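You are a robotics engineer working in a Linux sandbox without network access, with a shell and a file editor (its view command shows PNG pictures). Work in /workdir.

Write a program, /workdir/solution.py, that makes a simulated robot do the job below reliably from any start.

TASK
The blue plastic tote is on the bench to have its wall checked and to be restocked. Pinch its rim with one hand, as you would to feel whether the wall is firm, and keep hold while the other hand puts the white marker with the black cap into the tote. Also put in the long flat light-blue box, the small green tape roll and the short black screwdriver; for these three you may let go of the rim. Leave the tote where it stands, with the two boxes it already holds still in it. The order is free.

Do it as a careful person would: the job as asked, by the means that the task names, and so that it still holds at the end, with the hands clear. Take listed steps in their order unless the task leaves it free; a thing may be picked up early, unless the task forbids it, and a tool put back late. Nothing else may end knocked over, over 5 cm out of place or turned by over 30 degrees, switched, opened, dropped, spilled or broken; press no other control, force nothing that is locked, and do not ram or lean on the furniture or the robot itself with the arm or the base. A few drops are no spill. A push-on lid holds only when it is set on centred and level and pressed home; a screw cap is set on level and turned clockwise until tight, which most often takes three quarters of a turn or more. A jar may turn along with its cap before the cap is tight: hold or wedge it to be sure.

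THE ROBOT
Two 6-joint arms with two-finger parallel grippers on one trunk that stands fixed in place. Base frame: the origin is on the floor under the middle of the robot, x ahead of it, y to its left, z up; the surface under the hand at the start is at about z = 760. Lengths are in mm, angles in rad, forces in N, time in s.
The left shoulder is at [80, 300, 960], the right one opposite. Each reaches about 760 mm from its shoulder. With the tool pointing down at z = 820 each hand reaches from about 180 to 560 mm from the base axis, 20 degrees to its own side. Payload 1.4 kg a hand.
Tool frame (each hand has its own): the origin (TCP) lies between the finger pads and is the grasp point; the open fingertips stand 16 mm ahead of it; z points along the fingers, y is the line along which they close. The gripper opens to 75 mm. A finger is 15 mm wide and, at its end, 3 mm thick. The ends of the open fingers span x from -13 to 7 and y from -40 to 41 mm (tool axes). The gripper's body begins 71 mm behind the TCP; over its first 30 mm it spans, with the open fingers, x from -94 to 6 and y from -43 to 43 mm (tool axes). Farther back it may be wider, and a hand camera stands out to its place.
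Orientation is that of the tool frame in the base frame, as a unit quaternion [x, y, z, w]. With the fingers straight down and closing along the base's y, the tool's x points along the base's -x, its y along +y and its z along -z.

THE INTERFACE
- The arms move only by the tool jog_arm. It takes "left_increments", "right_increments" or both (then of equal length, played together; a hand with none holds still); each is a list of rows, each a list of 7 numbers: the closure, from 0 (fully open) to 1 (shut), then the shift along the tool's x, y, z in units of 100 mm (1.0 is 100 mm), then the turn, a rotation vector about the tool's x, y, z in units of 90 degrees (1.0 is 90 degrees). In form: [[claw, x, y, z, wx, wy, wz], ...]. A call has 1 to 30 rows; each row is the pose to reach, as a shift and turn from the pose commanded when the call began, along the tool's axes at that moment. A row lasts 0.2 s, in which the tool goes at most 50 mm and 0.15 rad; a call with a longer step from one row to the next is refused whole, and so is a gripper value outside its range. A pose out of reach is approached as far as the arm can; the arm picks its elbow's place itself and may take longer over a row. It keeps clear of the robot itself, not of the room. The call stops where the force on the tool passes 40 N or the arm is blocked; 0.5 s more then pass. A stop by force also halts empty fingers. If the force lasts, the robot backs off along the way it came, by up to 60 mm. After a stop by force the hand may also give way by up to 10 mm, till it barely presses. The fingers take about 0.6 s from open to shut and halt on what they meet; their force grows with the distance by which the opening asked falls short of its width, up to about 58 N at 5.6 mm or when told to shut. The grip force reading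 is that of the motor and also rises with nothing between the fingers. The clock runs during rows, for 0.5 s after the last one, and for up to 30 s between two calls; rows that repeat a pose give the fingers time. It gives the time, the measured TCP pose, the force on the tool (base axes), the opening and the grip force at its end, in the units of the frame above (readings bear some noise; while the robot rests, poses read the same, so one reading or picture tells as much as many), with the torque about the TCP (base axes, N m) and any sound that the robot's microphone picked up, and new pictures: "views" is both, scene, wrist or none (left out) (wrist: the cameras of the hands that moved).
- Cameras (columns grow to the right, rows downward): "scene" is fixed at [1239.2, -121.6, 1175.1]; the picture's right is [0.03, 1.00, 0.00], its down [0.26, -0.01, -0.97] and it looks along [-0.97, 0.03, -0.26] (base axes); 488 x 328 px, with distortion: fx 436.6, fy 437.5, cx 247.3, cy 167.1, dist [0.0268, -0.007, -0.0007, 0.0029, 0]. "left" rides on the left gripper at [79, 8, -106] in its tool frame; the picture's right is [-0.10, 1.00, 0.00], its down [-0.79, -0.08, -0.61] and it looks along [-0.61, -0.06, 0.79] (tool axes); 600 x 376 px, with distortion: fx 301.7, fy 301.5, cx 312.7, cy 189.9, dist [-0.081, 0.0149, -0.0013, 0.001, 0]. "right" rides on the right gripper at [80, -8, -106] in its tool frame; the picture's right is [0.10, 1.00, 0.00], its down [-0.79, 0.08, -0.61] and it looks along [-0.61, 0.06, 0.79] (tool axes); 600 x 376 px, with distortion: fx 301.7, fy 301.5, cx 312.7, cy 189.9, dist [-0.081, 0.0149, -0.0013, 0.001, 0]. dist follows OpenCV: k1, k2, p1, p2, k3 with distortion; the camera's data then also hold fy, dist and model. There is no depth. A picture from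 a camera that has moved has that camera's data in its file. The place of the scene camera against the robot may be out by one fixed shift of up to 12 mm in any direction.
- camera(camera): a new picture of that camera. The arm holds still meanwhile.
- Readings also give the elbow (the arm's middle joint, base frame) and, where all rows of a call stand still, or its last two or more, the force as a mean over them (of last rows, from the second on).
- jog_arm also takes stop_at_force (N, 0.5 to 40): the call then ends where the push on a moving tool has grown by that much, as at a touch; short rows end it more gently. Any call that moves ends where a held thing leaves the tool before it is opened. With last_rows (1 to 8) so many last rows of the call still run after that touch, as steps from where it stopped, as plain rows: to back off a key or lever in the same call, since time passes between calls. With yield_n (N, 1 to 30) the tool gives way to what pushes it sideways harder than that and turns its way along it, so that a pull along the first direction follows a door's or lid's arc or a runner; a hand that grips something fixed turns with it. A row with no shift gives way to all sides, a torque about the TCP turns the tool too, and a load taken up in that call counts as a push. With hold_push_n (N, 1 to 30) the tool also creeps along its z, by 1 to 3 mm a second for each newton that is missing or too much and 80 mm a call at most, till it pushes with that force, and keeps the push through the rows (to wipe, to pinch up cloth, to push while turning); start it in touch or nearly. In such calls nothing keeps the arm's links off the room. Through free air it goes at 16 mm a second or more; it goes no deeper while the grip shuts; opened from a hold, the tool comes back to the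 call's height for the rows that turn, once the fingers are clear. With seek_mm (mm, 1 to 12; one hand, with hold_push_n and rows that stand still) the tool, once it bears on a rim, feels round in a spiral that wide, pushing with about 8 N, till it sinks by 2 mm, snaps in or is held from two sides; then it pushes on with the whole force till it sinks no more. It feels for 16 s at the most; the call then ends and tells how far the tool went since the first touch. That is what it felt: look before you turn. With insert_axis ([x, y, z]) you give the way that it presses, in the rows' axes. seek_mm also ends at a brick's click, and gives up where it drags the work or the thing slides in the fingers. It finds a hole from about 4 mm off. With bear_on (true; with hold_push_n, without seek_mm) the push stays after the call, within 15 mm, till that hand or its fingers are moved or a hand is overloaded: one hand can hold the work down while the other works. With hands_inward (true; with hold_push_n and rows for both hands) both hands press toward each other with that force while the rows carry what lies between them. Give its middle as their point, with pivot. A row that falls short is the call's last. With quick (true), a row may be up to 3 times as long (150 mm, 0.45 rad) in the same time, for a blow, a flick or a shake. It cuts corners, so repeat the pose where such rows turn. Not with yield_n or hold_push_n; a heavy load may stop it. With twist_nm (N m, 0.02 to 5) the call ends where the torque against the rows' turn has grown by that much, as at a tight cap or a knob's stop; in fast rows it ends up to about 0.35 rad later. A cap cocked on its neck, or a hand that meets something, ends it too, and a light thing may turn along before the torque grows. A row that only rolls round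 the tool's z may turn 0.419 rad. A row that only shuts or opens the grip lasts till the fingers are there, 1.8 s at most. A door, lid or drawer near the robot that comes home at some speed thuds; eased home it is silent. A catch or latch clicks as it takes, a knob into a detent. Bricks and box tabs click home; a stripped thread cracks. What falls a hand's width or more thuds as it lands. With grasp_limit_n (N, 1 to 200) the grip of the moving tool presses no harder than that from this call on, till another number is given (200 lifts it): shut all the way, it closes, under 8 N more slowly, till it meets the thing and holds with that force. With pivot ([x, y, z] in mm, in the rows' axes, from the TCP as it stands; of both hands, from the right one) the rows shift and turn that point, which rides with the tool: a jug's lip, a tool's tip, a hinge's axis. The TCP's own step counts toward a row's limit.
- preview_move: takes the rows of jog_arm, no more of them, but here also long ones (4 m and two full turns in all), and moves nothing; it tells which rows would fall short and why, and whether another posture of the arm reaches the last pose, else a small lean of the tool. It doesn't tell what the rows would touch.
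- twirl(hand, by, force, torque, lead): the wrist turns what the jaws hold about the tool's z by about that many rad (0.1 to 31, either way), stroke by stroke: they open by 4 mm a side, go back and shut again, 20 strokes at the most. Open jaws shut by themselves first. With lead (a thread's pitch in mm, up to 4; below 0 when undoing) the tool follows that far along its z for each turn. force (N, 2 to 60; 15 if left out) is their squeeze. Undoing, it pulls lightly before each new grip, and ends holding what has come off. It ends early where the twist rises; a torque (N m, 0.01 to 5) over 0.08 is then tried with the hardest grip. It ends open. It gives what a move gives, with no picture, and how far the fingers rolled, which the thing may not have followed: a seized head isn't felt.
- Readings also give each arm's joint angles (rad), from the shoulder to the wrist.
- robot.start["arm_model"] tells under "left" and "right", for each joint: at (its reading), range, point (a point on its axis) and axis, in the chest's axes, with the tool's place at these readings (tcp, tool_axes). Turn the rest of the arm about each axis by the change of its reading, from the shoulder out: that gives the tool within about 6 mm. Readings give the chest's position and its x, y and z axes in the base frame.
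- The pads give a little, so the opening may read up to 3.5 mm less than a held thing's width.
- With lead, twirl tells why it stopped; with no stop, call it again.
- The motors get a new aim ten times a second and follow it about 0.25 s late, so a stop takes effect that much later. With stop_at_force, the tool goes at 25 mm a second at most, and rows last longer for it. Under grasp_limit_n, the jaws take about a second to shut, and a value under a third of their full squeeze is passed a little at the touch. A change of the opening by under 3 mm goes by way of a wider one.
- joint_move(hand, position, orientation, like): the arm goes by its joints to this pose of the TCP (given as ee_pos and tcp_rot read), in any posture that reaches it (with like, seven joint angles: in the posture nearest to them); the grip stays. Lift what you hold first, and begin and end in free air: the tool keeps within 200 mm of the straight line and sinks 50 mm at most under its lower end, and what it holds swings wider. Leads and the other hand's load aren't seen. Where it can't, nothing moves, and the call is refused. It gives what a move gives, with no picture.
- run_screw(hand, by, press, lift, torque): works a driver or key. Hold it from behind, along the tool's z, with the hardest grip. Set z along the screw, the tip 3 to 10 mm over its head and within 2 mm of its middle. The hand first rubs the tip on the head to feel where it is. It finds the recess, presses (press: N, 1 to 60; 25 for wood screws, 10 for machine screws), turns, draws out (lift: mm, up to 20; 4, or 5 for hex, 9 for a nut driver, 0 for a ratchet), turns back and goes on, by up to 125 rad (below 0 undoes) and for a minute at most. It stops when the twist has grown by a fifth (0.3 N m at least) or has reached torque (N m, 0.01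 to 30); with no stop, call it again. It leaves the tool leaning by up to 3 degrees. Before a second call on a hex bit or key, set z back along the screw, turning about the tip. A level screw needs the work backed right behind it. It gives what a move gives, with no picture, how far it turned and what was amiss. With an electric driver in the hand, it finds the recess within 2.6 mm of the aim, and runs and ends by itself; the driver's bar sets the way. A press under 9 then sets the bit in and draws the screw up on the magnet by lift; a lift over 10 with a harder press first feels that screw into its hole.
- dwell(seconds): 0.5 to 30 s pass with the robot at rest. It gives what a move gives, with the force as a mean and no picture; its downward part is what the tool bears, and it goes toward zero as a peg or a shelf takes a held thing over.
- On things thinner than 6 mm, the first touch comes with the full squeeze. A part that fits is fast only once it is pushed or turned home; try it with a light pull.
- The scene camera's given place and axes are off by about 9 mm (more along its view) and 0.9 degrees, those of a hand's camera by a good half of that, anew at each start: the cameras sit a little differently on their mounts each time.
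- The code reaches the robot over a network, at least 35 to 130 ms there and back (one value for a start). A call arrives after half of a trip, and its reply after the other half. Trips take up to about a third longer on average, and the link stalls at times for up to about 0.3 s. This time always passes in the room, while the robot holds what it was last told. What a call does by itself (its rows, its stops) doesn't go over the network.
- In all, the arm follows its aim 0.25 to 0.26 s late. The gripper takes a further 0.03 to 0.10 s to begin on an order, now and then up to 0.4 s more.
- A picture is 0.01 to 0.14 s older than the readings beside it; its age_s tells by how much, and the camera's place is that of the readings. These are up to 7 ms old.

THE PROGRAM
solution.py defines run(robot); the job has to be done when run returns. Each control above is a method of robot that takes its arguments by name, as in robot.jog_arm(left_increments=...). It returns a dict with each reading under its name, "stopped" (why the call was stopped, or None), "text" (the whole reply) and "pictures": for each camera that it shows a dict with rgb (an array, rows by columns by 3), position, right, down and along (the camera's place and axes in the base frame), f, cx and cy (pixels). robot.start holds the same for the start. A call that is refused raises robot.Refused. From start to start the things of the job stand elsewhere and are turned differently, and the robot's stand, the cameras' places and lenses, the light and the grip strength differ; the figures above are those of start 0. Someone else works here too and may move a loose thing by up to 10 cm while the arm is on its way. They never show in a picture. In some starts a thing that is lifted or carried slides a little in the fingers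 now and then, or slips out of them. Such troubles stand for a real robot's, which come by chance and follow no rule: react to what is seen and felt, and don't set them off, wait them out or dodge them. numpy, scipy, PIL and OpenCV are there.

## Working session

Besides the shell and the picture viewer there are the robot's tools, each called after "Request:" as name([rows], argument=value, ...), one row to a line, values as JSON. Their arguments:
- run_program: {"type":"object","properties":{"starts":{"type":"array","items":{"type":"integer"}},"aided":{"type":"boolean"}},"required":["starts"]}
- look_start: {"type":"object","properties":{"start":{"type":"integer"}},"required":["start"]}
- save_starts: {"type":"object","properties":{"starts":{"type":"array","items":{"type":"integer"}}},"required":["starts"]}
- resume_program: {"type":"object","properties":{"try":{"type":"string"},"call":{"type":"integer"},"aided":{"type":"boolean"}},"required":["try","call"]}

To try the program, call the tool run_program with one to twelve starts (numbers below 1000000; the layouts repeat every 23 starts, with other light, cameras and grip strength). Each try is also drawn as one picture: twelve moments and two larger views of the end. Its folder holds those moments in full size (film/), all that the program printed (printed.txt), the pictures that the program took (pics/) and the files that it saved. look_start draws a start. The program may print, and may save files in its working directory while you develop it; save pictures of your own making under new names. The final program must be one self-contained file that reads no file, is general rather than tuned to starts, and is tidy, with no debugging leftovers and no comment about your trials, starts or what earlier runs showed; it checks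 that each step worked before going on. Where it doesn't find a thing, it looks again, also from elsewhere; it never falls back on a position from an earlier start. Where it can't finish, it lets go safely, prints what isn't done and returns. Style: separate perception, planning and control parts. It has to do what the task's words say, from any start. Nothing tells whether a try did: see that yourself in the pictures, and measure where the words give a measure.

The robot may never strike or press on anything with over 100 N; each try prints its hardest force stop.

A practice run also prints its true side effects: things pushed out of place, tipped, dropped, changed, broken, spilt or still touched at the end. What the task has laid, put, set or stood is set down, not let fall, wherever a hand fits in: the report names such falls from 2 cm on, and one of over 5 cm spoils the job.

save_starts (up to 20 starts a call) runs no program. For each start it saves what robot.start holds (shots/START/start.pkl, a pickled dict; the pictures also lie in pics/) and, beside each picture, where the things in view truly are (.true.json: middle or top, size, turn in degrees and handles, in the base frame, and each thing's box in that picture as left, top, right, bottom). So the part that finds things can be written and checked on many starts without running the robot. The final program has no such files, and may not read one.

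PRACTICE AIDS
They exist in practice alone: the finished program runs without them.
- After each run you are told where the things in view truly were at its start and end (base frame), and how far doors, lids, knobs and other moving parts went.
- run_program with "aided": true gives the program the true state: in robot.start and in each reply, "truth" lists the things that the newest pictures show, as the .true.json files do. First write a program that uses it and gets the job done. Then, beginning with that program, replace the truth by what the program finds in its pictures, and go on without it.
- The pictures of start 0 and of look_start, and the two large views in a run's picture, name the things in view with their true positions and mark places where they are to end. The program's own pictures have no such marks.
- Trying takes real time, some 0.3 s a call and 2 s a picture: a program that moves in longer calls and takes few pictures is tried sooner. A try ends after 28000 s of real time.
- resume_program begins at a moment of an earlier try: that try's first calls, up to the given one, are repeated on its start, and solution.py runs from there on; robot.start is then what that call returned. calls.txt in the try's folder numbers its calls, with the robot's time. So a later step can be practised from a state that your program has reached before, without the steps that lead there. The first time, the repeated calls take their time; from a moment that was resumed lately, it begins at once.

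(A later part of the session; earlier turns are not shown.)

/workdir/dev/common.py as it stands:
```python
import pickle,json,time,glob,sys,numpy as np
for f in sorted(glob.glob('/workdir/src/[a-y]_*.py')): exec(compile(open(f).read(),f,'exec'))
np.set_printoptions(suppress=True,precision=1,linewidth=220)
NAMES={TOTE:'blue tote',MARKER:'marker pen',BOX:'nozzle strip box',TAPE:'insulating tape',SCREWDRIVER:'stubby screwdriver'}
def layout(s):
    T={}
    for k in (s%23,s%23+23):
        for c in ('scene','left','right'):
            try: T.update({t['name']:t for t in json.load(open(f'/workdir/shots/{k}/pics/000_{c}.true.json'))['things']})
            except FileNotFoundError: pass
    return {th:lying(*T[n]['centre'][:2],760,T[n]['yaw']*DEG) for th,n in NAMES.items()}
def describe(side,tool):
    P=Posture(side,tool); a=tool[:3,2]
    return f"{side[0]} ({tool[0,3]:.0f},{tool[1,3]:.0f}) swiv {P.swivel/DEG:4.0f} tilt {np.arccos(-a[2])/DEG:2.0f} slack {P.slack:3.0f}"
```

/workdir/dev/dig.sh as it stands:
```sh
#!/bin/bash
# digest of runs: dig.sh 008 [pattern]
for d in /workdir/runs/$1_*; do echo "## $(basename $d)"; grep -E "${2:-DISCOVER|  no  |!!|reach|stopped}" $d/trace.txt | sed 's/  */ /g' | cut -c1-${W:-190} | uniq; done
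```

View /workdir/dev/z.png

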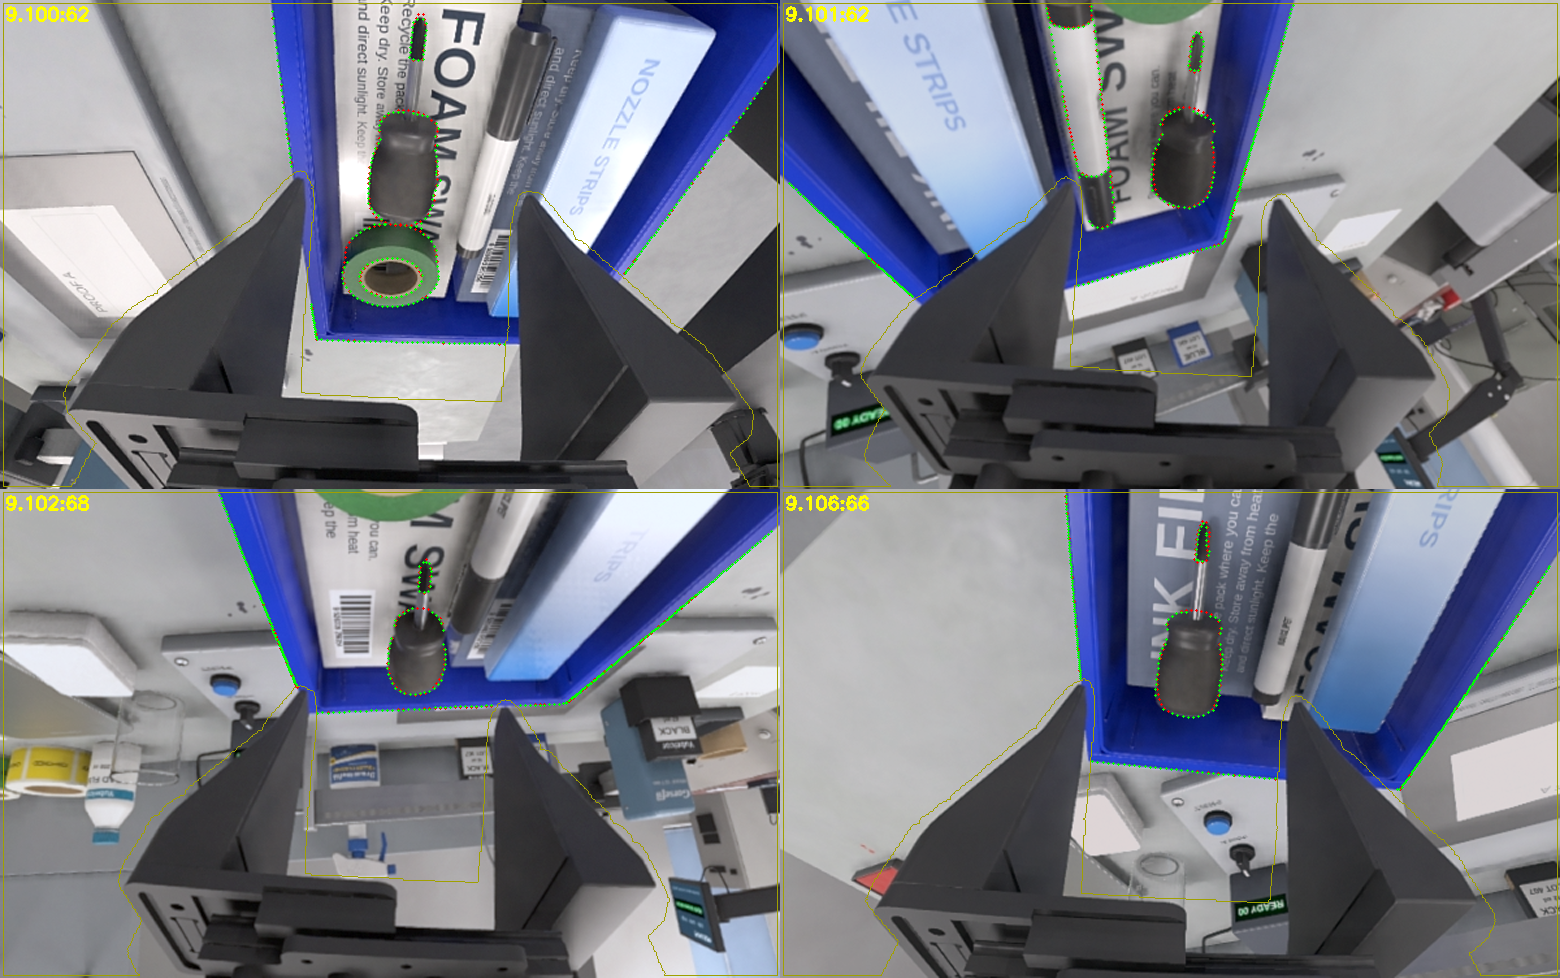

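Request:
run_program(starts=[103,105,108,109,110,111,112,113,114], aided=true)

```text
start 103: the program ran to its end; ended at 212 s after 132 calls; force stops 0; side effects: none; picture: runs/010_start103/film.png
truly, at the start (base frame, mm): marker pen middle [519.0, -236.0, 769.0], turned 116.0 degrees; blue tote middle [550.0, 33.0, 804.0], turned -171.0 degrees; nozzle strip box middle [532.0, 298.0, 770.0], turned -25.0 degrees; insulating tape middle [516.0, 414.0, 769.0], turned 175.0 degrees; stubby screwdriver middle [507.0, -456.0, 776.0], turned -43.0 degrees; lint-free foam pad middle [685.0, -325.0, 776.0]; swab box middle [508.0, 26.0, 795.0], turned -81.0 degrees; tool drawer middle [530.0, 360.0, 609.0], slid to 0.0 (shut 0.0, open 340.0); filter box middle [594.0, 30.0, 795.0], turned -81.0 degrees; blue print button middle [735.0, -212.0, 788.0], slid to -0.0 (shut 0.0, open 4.0); cartridge drawer middle [530.0, -90.0, 609.0], slid to 0.0 (shut 0.0, open 340.0); ink cartridge middle [777.0, 260.0, 835.0], turned -90.0 degrees; tape drawer middle [530.0, -540.0, 609.0], slid to 0.0 (shut 0.0, open 340.0); proof printer power switch middle [800.0, -212.0, 790.0], turned to 90.0 degrees (shut 0.0, open 90.0); bench scale middle [770.0, -470.0, 769.0], turned -90.0 degrees; lab beaker middle [820.0, -330.0, 807.0], turned -90.0 degrees
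truly, at the end (base frame, mm): marker pen middle [554.0, 11.0, 834.0], turned 99.0 degrees; blue tote middle [550.0, 33.0, 804.0], turned -171.0 degrees; nozzle strip box middle [596.0, 39.0, 836.0], turned -81.0 degrees; insulating tape middle [493.0, 89.0, 835.0], turned -177.0 degrees; stubby screwdriver middle [519.0, -21.0, 842.0], turned 101.0 degrees; swab box middle [506.0, 26.0, 795.0], turned -81.0 degrees; lint-free foam pad middle [685.0, -325.0, 776.0]
truly, parts that move: tool drawer slides from 0 (shut) to 340 (open) mm: 0 at the start, 0 to 0 on the way, 0 at the end; blue print button slides from 0 (shut) to 4 (open) mm: -0 at the start, -0 to -0 on the way, -0 at the end; cartridge drawer slides from 0 (shut) to 340 (open) mm: 0 at the start, 0 to 0 on the way, 0 at the end; tape drawer slides from 0 (shut) to 340 (open) mm: 0 at the start, 0 to 0 on the way, 0 at the end; proof printer power switch turns from 0 (shut) to 90 (open) degrees: 90 at the start, 90 to 90 on the way, 90 at the end; bench scale tare button slides from 0 (shut) to 2 (open) mm: -0 at the start, -0 to -0 on the way, -0 at the end; proof head slides from 0 (shut) to 350 (open) mm: 0 at the start, 0 to 0 on the way, 0 at the end
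The marker is in the tote.
The light-blue box is in the tote.
The tape roll is in the tote.
The screwdriver is in the tote.

start 105: the program ran to its end; ended at 235 s after 145 calls; force stops 0; side effects: none; picture: runs/010_start105/film.png
truly, at the start (base frame, mm): marker pen middle [508.0, -377.0, 769.0], turned -67.0 degrees; blue tote middle [451.0, -82.0, 804.0], turned -174.0 degrees; nozzle strip box middle [553.0, 299.0, 770.0], turned -89.0 degrees; insulating tape middle [475.0, 359.0, 769.0], turned -99.0 degrees; stubby screwdriver middle [378.0, -385.0, 776.0], turned -36.0 degrees; tool drawer middle [480.0, 310.0, 609.0], slid to 0.0 (shut 0.0, open 340.0); tape drawer middle [480.0, -590.0, 609.0], slid to 0.0 (shut 0.0, open 340.0); ink cartridge middle [727.0, 210.0, 835.0], turned -90.0 degrees; lint-free foam pad middle [635.0, -375.0, 776.0]; swab box middle [408.0, -87.0, 795.0], turned -84.0 degrees; proof head middle [792.0, 210.0, 865.0], slid to 0.0 (shut 0.0, open 350.0); filter box middle [495.0, -87.0, 795.0], turned -84.0 degrees; bench scale middle [720.0, -520.0, 769.0], turned -90.0 degrees; ink pad middle [685.0, -770.0, 768.0], turned -90.0 degrees; proof sheet middle [740.0, 30.0, 782.0], its own corners [[686.0, 103.0, 782.0], [689.0, -45.0, 782.0], [794.0, -43.0, 782.0], [791.0, 105.0, 782.0]], 100% lying open
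truly, at the end (base frame, mm): marker pen middle [455.0, -100.0, 833.0], turned 97.0 degrees; blue tote middle [452.0, -83.0, 804.0], turned -174.0 degrees; nozzle strip box middle [403.0, -86.0, 836.0], turned -84.0 degrees; insulating tape middle [493.0, -14.0, 835.0], turned -78.0 degrees; stubby screwdriver middle [505.0, -124.0, 842.0], turned 98.0 degrees; swab box middle [407.0, -88.0, 795.0], turned -84.0 degrees; filter box middle [498.0, -89.0, 795.0], turned -82.0 degrees; lint-free foam pad middle [635.0, -375.0, 776.0]; tool drawer middle [480.0, 310.0, 609.0], slid to 0.0 (shut 0.0, open 340.0); blue print button middle [685.0, -262.0, 788.0], slid to -0.0 (shut 0.0, open 4.0)
truly, parts that move: tool drawer slides from 0 (shut) to 340 (open) mm: 0 at the start, 0 to 0 on the way, 0 at the end; tape drawer slides from 0 (shut) to 340 (open) mm: 0 at the start, 0 to 0 on the way, 0 at the end; proof head slides from 0 (shut) to 350 (open) mm: 0 at the start, 0 to 0 on the way, 0 at the end; blue print button slides from 0 (shut) to 4 (open) mm: -0 at the start, -0 to -0 on the way, -0 at the end; bench scale tare button slides from 0 (shut) to 2 (open) mm: -0 at the start, -0 to -0 on the way, -0 at the end; cartridge drawer slides from 0 (shut) to 340 (open) mm: 0 at the start, 0 to 0 on the way, 0 at the end; proof printer power switch turns from 0 (shut) to 90 (open) degrees: 90 at the start, 90 to 90 on the way, 90 at the end
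tape roll: the tape roll isn't where it was
The marker is in the tote.
The light-blue box is in the tote.
The tape roll is in the tote.
The screwdriver is in the tote.

start 108: the program ran to its end; ended at 224 s after 137 calls; force stops 0; side effects: nozzle strip box was let fall 4 cm into its place; picture: runs/010_start108/film.png
truly, at the start (base frame, mm): marker pen middle [545.0, -221.0, 769.0], turned 166.0 degrees; blue tote middle [445.0, -16.0, 804.0], turned 62.0 degrees; nozzle strip box middle [444.0, 204.0, 770.0], turned 12.0 degrees; insulating tape middle [527.0, 502.0, 769.0], turned 155.0 degrees; stubby screwdriver middle [368.0, -242.0, 776.0], turned -134.0 degrees; lint-free foam pad middle [635.0, -325.0, 776.0]; filter box middle [416.0, -49.0, 795.0], turned 152.0 degrees; tool drawer middle [480.0, 360.0, 609.0], slid to 0.0 (shut 0.0, open 340.0); swab box middle [465.0, 22.0, 795.0], turned 152.0 degrees; blue print button middle [685.0, -212.0, 788.0], slid to -0.0 (shut 0.0, open 4.0); ink cartridge middle [727.0, 260.0, 835.0], turned -90.0 degrees; cartridge drawer middle [480.0, -90.0, 609.0], slid to 0.0 (shut 0.0, open 340.0); proof printer power switch middle [750.0, -212.0, 790.0], turned to 90.0 degrees (shut 0.0, open 90.0); bench scale middle [720.0, -470.0, 769.0], turned -90.0 degrees; lab beaker middle [770.0, -330.0, 807.0], turned -90.0 degrees; proof head middle [792.0, 260.0, 865.0], slid to 0.0 (shut 0.0, open 350.0)
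truly, at the end (base frame, mm): marker pen middle [460.0, -24.0, 834.0], turned 152.0 degrees; blue tote middle [443.0, -17.0, 804.0], turned 62.0 degrees; nozzle strip box middle [462.0, 40.0, 836.0], turned -31.0 degrees; insulating tape middle [363.0, -29.0, 835.0], turned 38.0 degrees; stubby screwdriver middle [459.0, -81.0, 842.0], turned 153.0 degrees; filter box middle [414.0, -50.0, 795.0], turned 152.0 degrees; swab box middle [463.0, 21.0, 795.0], turned 152.0 degrees; lint-free foam pad middle [635.0, -325.0, 776.0]; tool drawer middle [480.0, 360.0, 609.0], slid to 0.0 (shut 0.0, open 340.0)
truly, parts that move: tool drawer slides from 0 (shut) to 340 (open) mm: 0 at the start, 0 to 0 on the way, 0 at the end; blue print button slides from 0 (shut) to 4 (open) mm: -0 at the start, -0 to -0 on the way, -0 at the end; cartridge drawer slides from 0 (shut) to 340 (open) mm: 0 at the start, 0 to 0 on the way, 0 at the end; proof printer power switch turns from 0 (shut) to 90 (open) degrees: 90 at the start, 90 to 90 on the way, 90 at the end; proof head slides from 0 (shut) to 350 (open) mm: 0 at the start, 0 to 0 on the way, 0 at the end; tape drawer slides from 0 (shut) to 340 (open) mm: 0 at the start, 0 to 0 on the way, 0 at the end; bench scale tare button slides from 0 (shut) to 2 (open) mm: -0 at the start, -0 to -0 on the way, -0 at the end
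marker: the marker lies 48 mm and 8 degrees from where it was thought to be
light-blue box: it has slipped out of the fingers
light-blue box: there is no way to take it up and bring it into the tote
The marker is in the tote.
The light-blue box is in the tote.
The tape roll is in the tote.
The screwdriver is in the tote.

start 109: the program ran to its end; ended at 202 s after 131 calls; force stops 0; side effects: none; picture: runs/010_start109/film.png
truly, at the start (base frame, mm): marker pen middle [434.0, -154.0, 769.0], turned -176.0 degrees; blue tote middle [477.0, 61.0, 804.0], turned 173.0 degrees; nozzle strip box middle [478.0, 394.0, 770.0], turned 97.0 degrees; insulating tape middle [565.0, 487.0, 769.0], turned 177.0 degrees; stubby screwdriver middle [595.0, -414.0, 776.0], turned 148.0 degrees; swab box middle [434.0, 66.0, 795.0], turned -97.0 degrees; filter box middle [519.0, 46.0, 795.0], turned -97.0 degrees; lint-free foam pad middle [685.0, -275.0, 776.0]; tool drawer middle [530.0, 410.0, 609.0], slid to 0.0 (shut 0.0, open 340.0); bench scale tare button middle [684.0, -475.0, 779.0], slid to -0.0 (shut 0.0, open 2.0); tape drawer middle [530.0, -490.0, 609.0], slid to 0.0 (shut 0.0, open 340.0); blue print button middle [735.0, -162.0, 788.0], slid to -0.0 (shut 0.0, open 4.0); ink cartridge middle [777.0, 310.0, 835.0], turned -90.0 degrees; rubber stamp middle [680.0, -565.0, 799.0], turned -90.0 degrees; cartridge drawer middle [530.0, -40.0, 609.0], slid to 0.0 (shut 0.0, open 340.0); bench scale middle [770.0, -420.0, 769.0], turned -90.0 degrees
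truly, at the end (base frame, mm): marker pen middle [473.0, 40.0, 834.0], turned -97.0 degrees; blue tote middle [477.0, 61.0, 804.0], turned 173.0 degrees; nozzle strip box middle [428.0, 69.0, 836.0], turned -97.0 degrees; insulating tape middle [532.0, 120.0, 835.0], turned 154.0 degrees; stubby screwdriver middle [523.0, 22.0, 842.0], turned -100.0 degrees; swab box middle [434.0, 66.0, 795.0], turned -97.0 degrees; lint-free foam pad middle [685.0, -275.0, 776.0]; filter box middle [519.0, 46.0, 795.0], turned -97.0 degrees
truly, parts that move: tool drawer slides from 0 (shut) to 340 (open) mm: 0 at the start, 0 to 0 on the way, 0 at the end; bench scale tare button slides from 0 (shut) to 2 (open) mm: -0 at the start, -0 to -0 on the way, -0 at the end; tape drawer slides from 0 (shut) to 340 (open) mm: 0 at the start, 0 to 0 on the way, 0 at the end; blue print button slides from 0 (shut) to 4 (open) mm: -0 at the start, -0 to -0 on the way, -0 at the end; cartridge drawer slides from 0 (shut) to 340 (open) mm: 0 at the start, 0 to 0 on the way, 0 at the end; proof printer power switch turns from 0 (shut) to 90 (open) degrees: 90 at the start, 90 to 90 on the way, 90 at the end; proof head slides from 0 (shut) to 350 (open) mm: 0 at the start, 0 to 0 on the way, 0 at the end
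The marker is in the tote.
The light-blue box is in the tote.
The tape roll is in the tote.
The screwdriver is in the tote.

start 110: the program ran to its end; ended at 225 s after 140 calls; force stops 0; side effects: none; picture: runs/010_start110/film.png
truly, at the start (base frame, mm): marker pen middle [354.0, -273.0, 769.0], turned 80.0 degrees; blue tote middle [441.0, -49.0, 804.0], turned 107.0 degrees; nozzle strip box middle [592.0, 326.0, 770.0], turned 94.0 degrees; insulating tape middle [424.0, 460.0, 769.0], turned -57.0 degrees; stubby screwdriver middle [440.0, -280.0, 776.0], turned 69.0 degrees; filter box middle [444.0, -93.0, 795.0], turned -163.0 degrees; lint-free foam pad middle [635.0, -325.0, 776.0]; swab box middle [428.0, -8.0, 795.0], turned -163.0 degrees; blue print button middle [685.0, -212.0, 788.0], slid to -0.0 (shut 0.0, open 4.0); ink cartridge middle [727.0, 260.0, 835.0], turned -90.0 degrees; cartridge drawer middle [480.0, -90.0, 609.0], slid to 0.0 (shut 0.0, open 340.0); proof printer power switch middle [750.0, -212.0, 790.0], turned to 90.0 degrees (shut 0.0, open 90.0); bench scale middle [720.0, -470.0, 769.0], turned -90.0 degrees; lab beaker middle [770.0, -330.0, 807.0], turned -90.0 degrees; proof head middle [792.0, 260.0, 865.0], slid to 0.0 (shut 0.0, open 350.0); rubber stamp middle [630.0, -615.0, 799.0], turned -90.0 degrees
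truly, at the end (base frame, mm): marker pen middle [420.0, -60.0, 833.0], turned 17.0 degrees; blue tote middle [442.0, -49.0, 804.0], turned 107.0 degrees; nozzle strip box middle [423.0, -5.0, 836.0], turned 17.0 degrees; insulating tape middle [519.0, -78.0, 835.0], turned -117.0 degrees; stubby screwdriver middle [415.0, -105.0, 842.0], turned 17.0 degrees; filter box middle [447.0, -96.0, 795.0], turned -163.0 degrees; swab box middle [430.0, -10.0, 795.0], turned -164.0 degrees; lint-free foam pad middle [635.0, -325.0, 776.0]; tool drawer middle [480.0, 360.0, 609.0], slid to 0.0 (shut 0.0, open 340.0)
truly, parts that move: blue print button slides from 0 (shut) to 4 (open) mm: -0 at the start, -0 to -0 on the way, -0 at the end; cartridge drawer slides from 0 (shut) to 340 (open) mm: 0 at the start, 0 to 0 on the way, 0 at the end; proof printer power switch turns from 0 (shut) to 90 (open) degrees: 90 at the start, 90 to 90 on the way, 90 at the end; proof head slides from 0 (shut) to 350 (open) mm: 0 at the start, 0 to 0 on the way, 0 at the end; tape drawer slides from 0 (shut) to 340 (open) mm: 0 at the start, 0 to 0 on the way, 0 at the end; tool drawer slides from 0 (shut) to 340 (open) mm: 0 at the start, 0 to 0 on the way, 0 at the end; bench scale tare button slides from 0 (shut) to 2 (open) mm: -0 at the start, -0 to -0 on the way, -0 at the end
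screwdriver: the screwdriver isn't where it was
The marker is in the tote.
The light-blue box is in the tote.
The tape roll is in the tote.
The screwdriver is in the tote.

start 111: the program ran to its end; ended at 284 s after 175 calls; force stops 0; side effects: none; picture: runs/010_start111/film.png
truly, at the start (base frame, mm): marker pen middle [469.0, -383.0, 769.0], turned -3.0 degrees; blue tote middle [499.0, -78.0, 804.0], turned 13.0 degrees; nozzle strip box middle [371.0, 249.0, 770.0], turned -101.0 degrees; insulating tape middle [487.0, 377.0, 769.0], turned -169.0 degrees; stubby screwdriver middle [472.0, -495.0, 776.0], turned -84.0 degrees; filter box middle [455.0, -78.0, 795.0], turned 103.0 degrees; lint-free foam pad middle [635.0, -375.0, 776.0]; tool drawer middle [480.0, 310.0, 609.0], slid to 0.0 (shut 0.0, open 340.0); swab box middle [541.0, -68.0, 795.0], turned 103.0 degrees; blue print button middle [685.0, -262.0, 788.0], slid to -0.0 (shut 0.0, open 4.0); cartridge drawer middle [480.0, -140.0, 609.0], slid to 0.0 (shut 0.0, open 340.0); ink cartridge middle [727.0, 210.0, 835.0], turned -90.0 degrees; proof printer power switch middle [750.0, -262.0, 790.0], turned to 90.0 degrees (shut 0.0, open 90.0); bench scale tare button middle [634.0, -575.0, 779.0], slid to -0.0 (shut 0.0, open 2.0); lab beaker middle [770.0, -380.0, 807.0], turned -90.0 degrees; proof head middle [792.0, 210.0, 865.0], slid to 0.0 (shut 0.0, open 350.0)
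truly, at the end (base frame, mm): marker pen middle [490.0, -72.0, 834.0], turned 106.0 degrees; blue tote middle [499.0, -49.0, 804.0], turned 16.0 degrees; nozzle strip box middle [447.0, -57.0, 836.0], turned 105.0 degrees; insulating tape middle [520.0, -4.0, 835.0], turned 97.0 degrees; stubby screwdriver middle [557.0, -81.0, 842.0], turned 104.0 degrees; filter box middle [452.0, -53.0, 795.0], turned 105.0 degrees; lint-free foam pad middle [635.0, -375.0, 776.0]; swab box middle [533.0, -42.0, 795.0], turned 104.0 degrees; blue print button middle [685.0, -262.0, 788.0], slid to -0.0 (shut 0.0, open 4.0); tool drawer middle [480.0, 310.0, 609.0], slid to 0.0 (shut 0.0, open 340.0)
truly, parts that move: tool drawer slides from 0 (shut) to 340 (open) mm: 0 at the start, 0 to 0 on the way, 0 at the end; blue print button slides from 0 (shut) to 4 (open) mm: -0 at the start, -0 to -0 on the way, -0 at the end; cartridge drawer slides from 0 (shut) to 340 (open) mm: 0 at the start, 0 to 0 on the way, 0 at the end; proof printer power switch turns from 0 (shut) to 90 (open) degrees: 90 at the start, 90 to 90 on the way, 90 at the end; bench scale tare button slides from 0 (shut) to 2 (open) mm: -0 at the start, -0 to -0 on the way, -0 at the end; proof head slides from 0 (shut) to 350 (open) mm: 0 at the start, 0 to 0 on the way, 0 at the end; tape drawer slides from 0 (shut) to 340 (open) mm: 0 at the start, 0 to 0 on the way, 0 at the end
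tape roll: something is in the way in the tote
The marker is in the tote.
The light-blue box is in the tote.
The tape roll is in the tote.
The screwdriver is in the tote.

start 112: the program ran to its end; ended at 247 s after 164 calls; force stops 0; side effects: none; picture: runs/010_start112/film.png
truly, at the start (base frame, mm): marker pen middle [494.0, -205.0, 769.0], turned -11.0 degrees; blue tote middle [416.0, -35.0, 804.0], turned -89.0 degrees; nozzle strip box middle [490.0, 268.0, 770.0], turned 75.0 degrees; insulating tape middle [335.0, 346.0, 769.0], turned -121.0 degrees; stubby screwdriver middle [503.0, -455.0, 776.0], turned -109.0 degrees; lint-free foam pad middle [585.0, -325.0, 776.0]; swab box middle [417.0, -78.0, 795.0], turned 1.0 degrees; blue print button middle [635.0, -212.0, 788.0], slid to -0.0 (shut 0.0, open 4.0); ink cartridge middle [677.0, 260.0, 835.0], turned -90.0 degrees; filter box middle [425.0, 8.0, 795.0], turned 1.0 degrees; bench scale tare button middle [584.0, -525.0, 779.0], slid to -0.0 (shut 0.0, open 2.0); proof printer power switch middle [700.0, -212.0, 790.0], turned to 90.0 degrees (shut 0.0, open 90.0); lab beaker middle [720.0, -330.0, 807.0], turned -90.0 degrees; bench scale middle [670.0, -470.0, 769.0], turned -90.0 degrees; proof head middle [742.0, 260.0, 865.0], slid to 0.0 (shut 0.0, open 350.0); rubber stamp middle [580.0, -615.0, 799.0], turned -90.0 degrees
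truly, at the end (base frame, mm): marker pen middle [442.0, -36.0, 833.0], turned 1.0 degrees; blue tote middle [416.0, -36.0, 804.0], turned -89.0 degrees; nozzle strip box middle [415.0, 13.0, 836.0], turned 1.0 degrees; insulating tape middle [352.0, -86.0, 835.0], turned 147.0 degrees; stubby screwdriver middle [461.0, -82.0, 842.0], turned 0.0 degrees; swab box middle [420.0, -78.0, 795.0], turned 1.0 degrees; lint-free foam pad middle [585.0, -325.0, 776.0]; filter box middle [426.0, 8.0, 795.0], turned 1.0 degrees; tool drawer middle [430.0, 360.0, 609.0], slid to 0.0 (shut 0.0, open 340.0); bench scale tare button middle [584.0, -525.0, 779.0], slid to -0.0 (shut 0.0, open 2.0); blue print button middle [635.0, -212.0, 788.0], slid to -0.0 (shut 0.0, open 4.0); ink cartridge middle [677.0, 260.0, 835.0], turned -90.0 degrees
truly, parts that move: blue print button slides from 0 (shut) to 4 (open) mm: -0 at the start, -0 to -0 on the way, -0 at the end; bench scale tare button slides from 0 (shut) to 2 (open) mm: -0 at the start, -0 to -0 on the way, -0 at the end; proof printer power switch turns from 0 (shut) to 90 (open) degrees: 90 at the start, 90 to 90 on the way, 90 at the end; proof head slides from 0 (shut) to 350 (open) mm: 0 at the start, 0 to 0 on the way, 0 at the end; tool drawer slides from 0 (shut) to 340 (open) mm: 0 at the start, 0 to 0 on the way, 0 at the end; cartridge drawer slides from 0 (shut) to 340 (open) mm: 0 at the start, 0 to 0 on the way, 0 at the end; tape drawer slides from 0 (shut) to 340 (open) mm: 0 at the start, 0 to 0 on the way, 0 at the end
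The marker is in the tote.
The light-blue box is in the tote.
The tape roll is in the tote.
The screwdriver is in the tote.

start 113: the program ran to its end; ended at 198 s after 127 calls; force stops 0; side effects: none; picture: runs/010_start113/film.png
truly, at the start (base frame, mm): marker pen middle [414.0, -228.0, 769.0], turned 151.0 degrees; blue tote middle [432.0, -3.0, 804.0], turned -19.0 degrees; nozzle strip box middle [512.0, 322.0, 770.0], turned 99.0 degrees; insulating tape middle [386.0, 483.0, 769.0], turned -134.0 degrees; stubby screwdriver middle [466.0, -355.0, 776.0], turned 36.0 degrees; lint-free foam pad middle [635.0, -275.0, 776.0]; filter box middle [395.0, 21.0, 795.0], turned 71.0 degrees; swab box middle [473.0, -17.0, 795.0], turned 71.0 degrees; tool drawer middle [480.0, 410.0, 609.0], slid to 0.0 (shut 0.0, open 340.0); ink cartridge middle [727.0, 310.0, 835.0], turned -90.0 degrees; blue print button middle [685.0, -162.0, 788.0], slid to -0.0 (shut 0.0, open 4.0); tape drawer middle [480.0, -490.0, 609.0], slid to 0.0 (shut 0.0, open 340.0); bench scale middle [720.0, -420.0, 769.0], turned -90.0 degrees; rubber stamp middle [630.0, -565.0, 799.0], turned -90.0 degrees; lab beaker middle [770.0, -280.0, 807.0], turned -90.0 degrees; cartridge drawer middle [480.0, -40.0, 609.0], slid to 0.0 (shut 0.0, open 340.0)
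truly, at the end (base frame, mm): marker pen middle [423.0, -25.0, 834.0], turned -109.0 degrees; blue tote middle [432.0, -4.0, 804.0], turned -19.0 degrees; nozzle strip box middle [387.0, 12.0, 836.0], turned 71.0 degrees; insulating tape middle [500.0, 40.0, 835.0], turned -153.0 degrees; stubby screwdriver middle [463.0, -61.0, 842.0], turned 69.0 degrees; filter box middle [395.0, 20.0, 795.0], turned 71.0 degrees; swab box middle [473.0, -18.0, 795.0], turned 71.0 degrees; lint-free foam pad middle [635.0, -275.0, 776.0]; bench scale tare button middle [634.0, -475.0, 779.0], slid to -0.0 (shut 0.0, open 2.0); tool drawer middle [480.0, 410.0, 609.0], slid to 0.0 (shut 0.0, open 340.0)
truly, parts that move: tool drawer slides from 0 (shut) to 340 (open) mm: 0 at the start, 0 to 0 on the way, 0 at the end; blue print button slides from 0 (shut) to 4 (open) mm: -0 at the start, -0 to -0 on the way, -0 at the end; tape drawer slides from 0 (shut) to 340 (open) mm: 0 at the start, 0 to 0 on the way, 0 at the end; cartridge drawer slides from 0 (shut) to 340 (open) mm: 0 at the start, 0 to 0 on the way, 0 at the end; proof printer power switch turns from 0 (shut) to 90 (open) degrees: 90 at the start, 90 to 90 on the way, 90 at the end; bench scale tare button slides from 0 (shut) to 2 (open) mm: -0 at the start, -0 to -0 on the way, -0 at the end; proof head slides from 0 (shut) to 350 (open) mm: 0 at the start, 0 to 0 on the way, 0 at the end
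The marker is in the tote.
The light-blue box is in the tote.
The tape roll is in the tote.
The screwdriver is in the tote.

start 114: the program ran to its end; ended at 228 s after 143 calls; force stops 0; side effects: none; picture: runs/010_start114/film.png
truly, at the start (base frame, mm): marker pen middle [400.0, -180.0, 769.0], turned -8.0 degrees; blue tote middle [417.0, 16.0, 804.0], turned -14.0 degrees; nozzle strip box middle [531.0, 397.0, 770.0], turned -67.0 degrees; insulating tape middle [413.0, 378.0, 769.0], turned -76.0 degrees; stubby screwdriver middle [461.0, -363.0, 776.0], turned -104.0 degrees; lint-free foam pad middle [635.0, -275.0, 776.0]; filter box middle [378.0, 36.0, 795.0], turned 76.0 degrees; swab box middle [459.0, 5.0, 795.0], turned 76.0 degrees; blue print button middle [685.0, -162.0, 788.0], slid to -0.0 (shut 0.0, open 4.0); ink cartridge middle [727.0, 310.0, 835.0], turned -90.0 degrees; bench scale middle [720.0, -420.0, 769.0], turned -90.0 degrees; rubber stamp middle [630.0, -565.0, 799.0], turned -90.0 degrees; lab beaker middle [770.0, -280.0, 807.0], turned -90.0 degrees; cartridge drawer middle [480.0, -40.0, 609.0], slid to 0.0 (shut 0.0, open 340.0); proof printer power switch middle [750.0, -162.0, 790.0], turned to 90.0 degrees (shut 0.0, open 90.0); proof head middle [792.0, 310.0, 865.0], slid to 0.0 (shut 0.0, open 350.0)
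truly, at the end (base frame, mm): marker pen middle [414.0, -3.0, 834.0], turned 76.0 degrees; blue tote middle [417.0, 15.0, 804.0], turned -14.0 degrees; nozzle strip box middle [369.0, 30.0, 836.0], turned -104.0 degrees; insulating tape middle [481.0, 65.0, 835.0], turned -89.0 degrees; stubby screwdriver middle [455.0, -35.0, 842.0], turned -106.0 degrees; filter box middle [378.0, 35.0, 795.0], turned 76.0 degrees; lint-free foam pad middle [635.0, -275.0, 776.0]; swab box middle [459.0, 4.0, 795.0], turned 76.0 degrees; bench scale tare button middle [634.0, -475.0, 779.0], slid to -0.0 (shut 0.0, open 2.0)
truly, parts that move: blue print button slides from 0 (shut) to 4 (open) mm: -0 at the start, -0 to -0 on the way, -0 at the end; cartridge drawer slides from 0 (shut) to 340 (open) mm: 0 at the start, 0 to 0 on the way, 0 at the end; proof printer power switch turns from 0 (shut) to 90 (open) degrees: 90 at the start, 90 to 90 on the way, 90 at the end; proof head slides from 0 (shut) to 350 (open) mm: 0 at the start, 0 to 0 on the way, 0 at the end; tape drawer slides from 0 (shut) to 340 (open) mm: 0 at the start, 0 to 0 on the way, 0 at the end; tool drawer slides from 0 (shut) to 340 (open) mm: 0 at the start, 0 to 0 on the way, 0 at the end; bench scale tare button slides from 0 (shut) to 2 (open) mm: -0 at the start, -0 to -0 on the way, -0 at the end
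marker: the marker isn't where it was
The marker is in the tote.
The light-blue box is in the tote.
The tape roll is in the tote.
The screwdriver is in the tote.
```

```bash
cd /workdir; W=170 dev/dig.sh 010 '  no  |!!|reach|stopped|left the'; echo; sed 's/  */ /g' runs/010_start111/trace.txt | awk '/== pinch_rim/{p=1} p' | grep -v '^ obs' | cut -c1-150 | awk '/pick_up light/{q=1} q' | sed -n 1,75p
```

```text
## 010_start103
## 010_start105
 no tape rol at [471. 363. 760.] -3 err [ 44. -34.] 88 s0.99 w1.00 v0.36 l1.00 obs54
!! the tape roll isn't where it was
## 010_start108
!! the marker lies 48 mm and 8 degrees from where it was thought to be
 #77 t131.6 l n7 d[ 24.9 -182.8 3.2] -> [471.3, 17.9, 901.2] gap 15.8 ff 0.0 F [-0.1, 0.5, 0.2] stopped in row 7 (left hand): the held thing left the tool; the commanded 
!! it has slipped out of the fingers
!! there is no way to take it up and bring it into the tote
## 010_start109
## 010_start110
 no screwdri at [ 440. -290. 760.] 69 err [58. -4.] -6 s0.15 w0.08 v0.87 l0.15 obs59
!! the screwdriver isn't where it was
## 010_start111
 #59 t118.6 l n15 d[ -27.7 -220. 77.7] -> [342.9, 135.9, 929.5] gap 74.9 ff 0.0 F [-3.7, 3.9, -0.6] left hand out of reach, approached as far as the arm can: row 15 (row 
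!! something is in the way in the tote
 #110 t188.1 l n2 d[0. 0. 0.] -> [490.1, 380.6, 797.3] gap 74.0 ff 0.0 F [-0.9, 0.4, -0.2] left hand out of reach, approached as far as the arm can: row 1 (row 1: the arm
 #174 t280.5 r n1 d[ -1.6 -1.3 -14. ] -> [575.3, -119.8, 923.7] gap 75.0 ff 0.1 F [7.8, 3.3, -4.5] right hand out of reach, approached as far as the arm can: row 1 (row 1
 #175 t284.1 r n19 d[ 118.7 286.7 -180.5] -> [354.2, -297.4, 1047.6] gap 75.0 ff 0.1 F [5.2, 1.0, 2.9] right hand out of reach, approached as far as the arm can: row 15 (
## 010_start112
## 010_start113
## 010_start114
 no marker at [ 404. -188. 760.] -10 err [-57. 11.] -1 s0.21 w0.24 v0.87 l0.22 obs44
!! the marker isn't where it was

== pick_up light-blue box left cost 3.5 spot [-48. 0.] 90 tilt 30 slack 49 goal [435.9 -89.9 845.4]
 #59 t118.6 l n15 d[ -27.7 -220. 77.7] -> [342.9, 135.9, 929.5] gap 74.9 ff 0.0 F [-3.7, 3.9, -0.6] left hand out of reach, approached as far as the a
 SEE light-bl at [360. 244. 760.] -102 err [-11. -5.] -1 s0.99 w1.00 v0.68 l0.87 obs48
 #61 t121.5 l n7 d[-43.6 3.4 144.5] -> [371.2, 235.7, 821.7] gap 66.0 ff 0.0 F [0.1, -0.4, 3.0] 
 SEE light-bl at [360. 245. 760.] -102 err [-11. -4.] -1 s0.99 w1.00 v0.54 l0.57 obs49
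 #63 t123.2 l n1 d[ 2.2 2.5 13.2] -> [370.2, 241.5, 809.6] gap 66.0 ff 0.0 F [-0.8, -1.4, 2.3] 
 #64 t123.9 l n1 d[5.3 0.5 7.9] -> [370.0, 241.3, 799.8] gap 66.0 ff 0.1 F [0.8, -0.1, 1.6] 
 #65 t125.2 l n1 d[ 9.2 0.8 15. ] F -> [371.5, 242.9, 781.7] gap 66.0 ff 0.0 F [-1.3, 0.6, 2.4] 
 SEE light-bl at [361. 247. 760.] -102 err [-10. -2.] -1 s0.98 w0.97 v0.49 l0.29 obs50
 #67 t127.0 l n1 d[0.2 0.6 6.3] F -> [371.9, 245.4, 778.2] gap 66.0 ff 0.0 F [0.3, -1.7, 3.4] 
 #68 t127.8 l n1 d[0.8 0.4 1.9] F -> [372.0, 245.3, 778.1] gap 66.0 ff 0.0 F [0.6, -1.5, 3.4] 
 #69 t130.2 l n4 d[0. 0. 0.] -> [372.0, 245.3, 778.1] gap 45.6 ff 21.6 F [0.0, -1.6, 4.8] 
 #70 t131.6 l n4 d[-56.6 -7.1 -97.7] -> [369.2, 248.6, 880.8] gap 45.6 ff 22.1 F [-0.2, 0.0, -2.8] 
== set_down light-blue box left cost 3.5 spot [-48. 0.] 90 tilt 30 slack 48 goal [436.4 -90.5 845.4]
 #71 t136.3 l n20 d[ 230.7 -118. -137.3] -> [437.8, -36.2, 893.3] gap 45.6 ff 21.7 F [-2.7, 3.1, -1.6] 
 #72 t137.7 l n4 d[-45.3 -26.2 26.5] -> [451.4, -90.7, 897.2] gap 45.6 ff 21.1 F [-7.1, 7.1, -2.7] 
 in hand light-blue box [ 0.3 0.1 -1.8] [-0.1 0.1 0.3]
 SEE blue tot at [485. -89. 760.] 12 err [-15. -11.] -1 s0.99 w0.98 v0.36 l0.92 obs51
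 #74 t139.4 l n1 d[ 3.9 -5.8 9.2] -> [446.7, -94.0, 888.4] gap 45.6 ff 21.4 F [0.4, -0.1, 2.4] 
 #75 t140.2 l n1 d[ 5.3 -0.2 7.5] -> [447.7, -95.2, 883.1] gap 45.6 ff 21.5 F [0.4, 0.6, 0.9] 
 #76 t141.7 l n1 d[13.7 -1.3 17.3] F -> [446.2, -94.1, 860.1] gap 45.6 ff 21.3 F [-7.5, 6.6, 0.3] 
 #77 t142.5 l n1 d[4.5 0.4 5.7] F -> [445.7, -94.1, 851.4] gap 45.6 ff 22.0 F [5.7, -4.1, 0.7] 
== release 
 #78 t143.7 l n2 d[0. 0. 0.] -> [445.8, -93.8, 851.0] gap 57.5 ff 0.1 F [0.4, 0.1, 0.2] 
 #79 t144.9 l n3 d[-18.9 0.7 -29.4] -> [443.9, -91.0, 870.7] gap 57.5 ff 0.0 F [-0.7, 0.9, -2.8] 
 #80 t145.9 l n2 d[-30.5 0.6 -49.1] -> [447.2, -93.5, 947.0] gap 57.5 ff 0.1 F [-6.7, 6.3, -2.5] 
 #81 t147.1 l n3 d[ 62.8 1.6 -18.5] -> [431.9, -32.7, 918.2] gap 74.5 ff 0.0 F [5.9, -5.0, 1.0] 
 SEE light-bl at [435. -92. 826.] 102 err [-15. -10.] -1 s0.98 w0.93 v0.71 l0.79 obs52
== plan 
== pick_up tape roll left cost 1.7 spot [48. 66.] 0 tilt 35 slack 41 goal [508.3 -16.9 845.1]
 #83 t152.1 l n15 d[ 324.9 25.1 -209.5] -> [365.0, 351.4, 928.1] gap 74.5 ff 0.0 F [1.8, -0.4, 2.9] 
 SEE tape rol at [481. 373. 760.] -1 err [-6. -4.] -12 s0.95 w0.86 v1.00 l0.90 obs53
 #85 t155.1 l n8 d[-30. 1. 151.] -> [483.8, 377.0, 834.5] gap 74.5 ff 0.1 F [-0.4, 0.2, 2.7] 
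 SEE tape rol at [481. 373. 760.] -0 err [-6. -4.] -11 s0.98 w0.94 v1.00 l0.84 obs54
 #87 t156.8 l n1 d[16.2 2.1 12.3] -> [476.8, 377.9, 815.4] gap 74.5 ff 0.0 F [-1.2, -0.3, 2.3] 
 #88 t157.6 l n1 d[ 4.9 -0.7 8.5] -> [478.2, 377.6, 805.6] gap 74.5 ff 0.0 F [0.3, -0.2, 1.3] 
 #89 t158.9 l n1 d[10.3 0. 13.3] F -> [479.3, 377.9, 788.1] gap 74.5 ff 0.0 F [-0.8, -0.6, 3.0] 
 SEE tape rol at [481. 373. 760.] -0 err [-6. -4.] -11 s0.98 w0.97 v0.96 l0.73 obs55
 #91 t160.6 l n1 d[ 3.7 -0.4 2.8] F -> [479.4, 377.2, 784.1] gap 74.5 ff 0.0 F [0.4, -0.5, 3.4] 
 #92 t162.8 l n4 d[0. 0. 0.] -> [479.5, 377.5, 784.2] gap 60.7 ff 27.0 F [-0.4, -0.3, 2.2] 
 #93 t164.7 l n4 d[-71.1 -2.1 -89.8] -> [473.7, 376.4, 886.1] gap 59.1 ff 26.0 F [2.4, 0.4, -2.0] 
== set_down tape roll left cost 1.7 spot [48. 66.] 0 tilt 35 slack 41 goal [508.1 -16.7 845.1]
 #94 t168.1 l n14 d[ 54.9 -390.6 -40.1] -> [526.6, -19.8, 898.8] gap 59.1 ff 25.7 F [-0.3, 0.7, -1.2] 
 in hand tape roll [0. 0. 0.] [0. 0. 0.]
 SEE blue tot at [485. -89. 760.] 12 err [-15. -11.] -1 s0.99 w0.98 v0.38 l0.92 obs56
 #96 t169.9 l n1 d[10.9 6.7 8.2] -> [516.9, -11.0, 867.9] gap 59.1 ff 25.4 F [9.1, -6.6, -1.2] 
 #97 t170.7 l n1 d[-2.9 -5.2 1.7] -> [523.1, -17.0, 873.6] gap 59.1 ff 26.0 F [2.0, -2.3, -1.3] 
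 #98 t171.9 l n1 d[ 9.9 2.9 10.9] F -> [521.7, -16.1, 864.5] gap 59.1 ff 25.7 F [6.5, -5.7, 0.5] 
 #99 t173.1 l n1 d[ 8.5 1.8 10.8] F -> [522.8, -16.9, 863.1] gap 59.1 ff 26.1 F [-4.8, 3.9, 0.3] 
 #100 t174.2 l n1 d[8.4 2.8 9. ] F -> [523.4, -18.0, 862.4] gap 59.1 ff 25.7 F [1.6, -2.7, 4.7] 
 #101 t175.3 l n1 d[8.2 3.9 8.2] F -> [526.0, -18.7, 861.6] gap 59.1 ff 26.2 F [-3.4, 1.7, 4.7] 
 #102 t176.4 l n1 d[9.6 5.1 6.1] F -> [526.2, -18.9, 860.8] gap 59.1 ff 26.1 F [0.1, -1.9, 9.4] 
!! something is in the way in the tote
== put_back 
 #103 t177.4 l n2 d[-24. -3. -30.] -> [514.9, -9.8, 865.4] gap 59.1 ff 25.7 F [-11.0, 10.0, -0.9] 
 #104 t178.4 l n2 d[-19.1 -0.2 -26.7] -> [515.8, -9.8, 894.8] gap 59.1 ff 26.3 F [-7.6, 7.3, -2.4] 
 #105 t181.8 l n14 d[-46.3 386. 35.6] -> [479.9, 380.5, 884.2] gap 59.1 ff 25.6 F [2.5, -1.0, 0.0] 
 #106 t183.1 l n3 d[43.6 -0.8 57.4] -> [482.1, 379.2, 818.7] gap 59.1 ff 25.2 F [0.7, -1.4, 2.0] 
 #107 t184.6 l n1 d[17.8 0.5 17.1] F -> [481.5, 378.7, 796.5] gap 59.1 ff 25.7 F [-1.8, -0.4, 3.2] 
 #108 t185.7 l n1 d[8.2 0.5 6.5] F -> [485.1, 378.9, 795.7] gap 59.1 ff 25.9 F [-2.0, -1.2, 5.6] 
 #109 t186.7 l n1 d[10.5 1.3 3.5] F -> [488.4, 379.6, 795.3] gap 59.1 ff 26.4 F [-3.1, -0.7, 7.3] 
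== release 
 #110 t188.1 l n2 d[0. 0. 0.] -> [490.1, 380.6, 797.3] gap 74.0 ff 0.0 F [-0.9, 0.4, -0.2] left hand out of reach, approached as far as the arm can: r
 #111 t189.3 l n3 d[-22.8 -0.8 -26.2] -> [469.4, 376.4, 801.6] gap 74.0 ff 0.0 F [0.4, 1.1, -2.4] 
 #112 t190.9 l n5 d[-81.8 -2.7 -97.5] -> [469.1, 376.1, 926.6] gap 74.0 ff 0.0 F [-1.9, 0.2, -3.8] 
 #113 t192.5 l n5 d[ 24.2 38.2 -118.3] -> [367.6, 387.5, 1006.2] gap 74.0 ff 0.1 F [0.8, -1.1, -2.1] 
 #115 t194.9 l n5 d[ 98.8 25.3 -66.5] -> [252.9, 408.8, 1014.0] gap 74.0 ff 0.0 F [3.1, 2.0, 2.7] 
 #117 t198.1 l n9 d[ 28.6 -210.3 -17.2] -> [282.8, 203.3, 1012.0] gap 74.0 ff 0.1 F [-2.2, 2.6, -2.6] 
 #119 t200.7 l n6 d[ 73. 58.9 -17.8] -> [259.4, 288.5, 1004.6] gap 74.0 ff 0.0 F [3.8, 0.0, 3.6] 
 #121 t204.5 l n12 d[-137.1 -306.8 65.9] -> [427.8, -18.4, 993.4] gap 74.0 ff 0.0 F [-8.2, 6.6, -5.9] 
 #123 t208.6 l n14 d[ 269. 264.7 -102.6] -> [286.2, 353.2, 1009.6] gap 74.0 ff 0.1 F [3.3, -0.1, 2.7] 
 DISCOVER tape roll | q0.99 s0.99 w1.00 v0.90 l1.00 at [497. 374. 761.] 1 err [-6. -9.] 2
 SEE tape rol at [497. 379. 760.] 0 err [-6. -4.] 1 s0.97 w0.95 v1.00 l1.00 obs57
 SEE tape rol at [495. 379. 760.] -0 err [-8. -4.] 1 s0.92 w0.80 v1.00 l0.98 obs58
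 SEE tape rol at [495. 377. 760.] 1 err [-8. -6.] 2 s0.99 w1.00 v0.90 l1.00 obs59
```

```bash
cd /workdir && grep -h "in hand" runs/009_*/trace.txt runs/010_*/trace.txt | sed 's/  */ /g' | sort | cut -c9-80 | paste - - | column -t -s$'\t' | cut -c1-150; python dev/show.py 10.111:55 10.111:h2 10.111:56 10.111:h3
```

```text
bash: column: command not found
```

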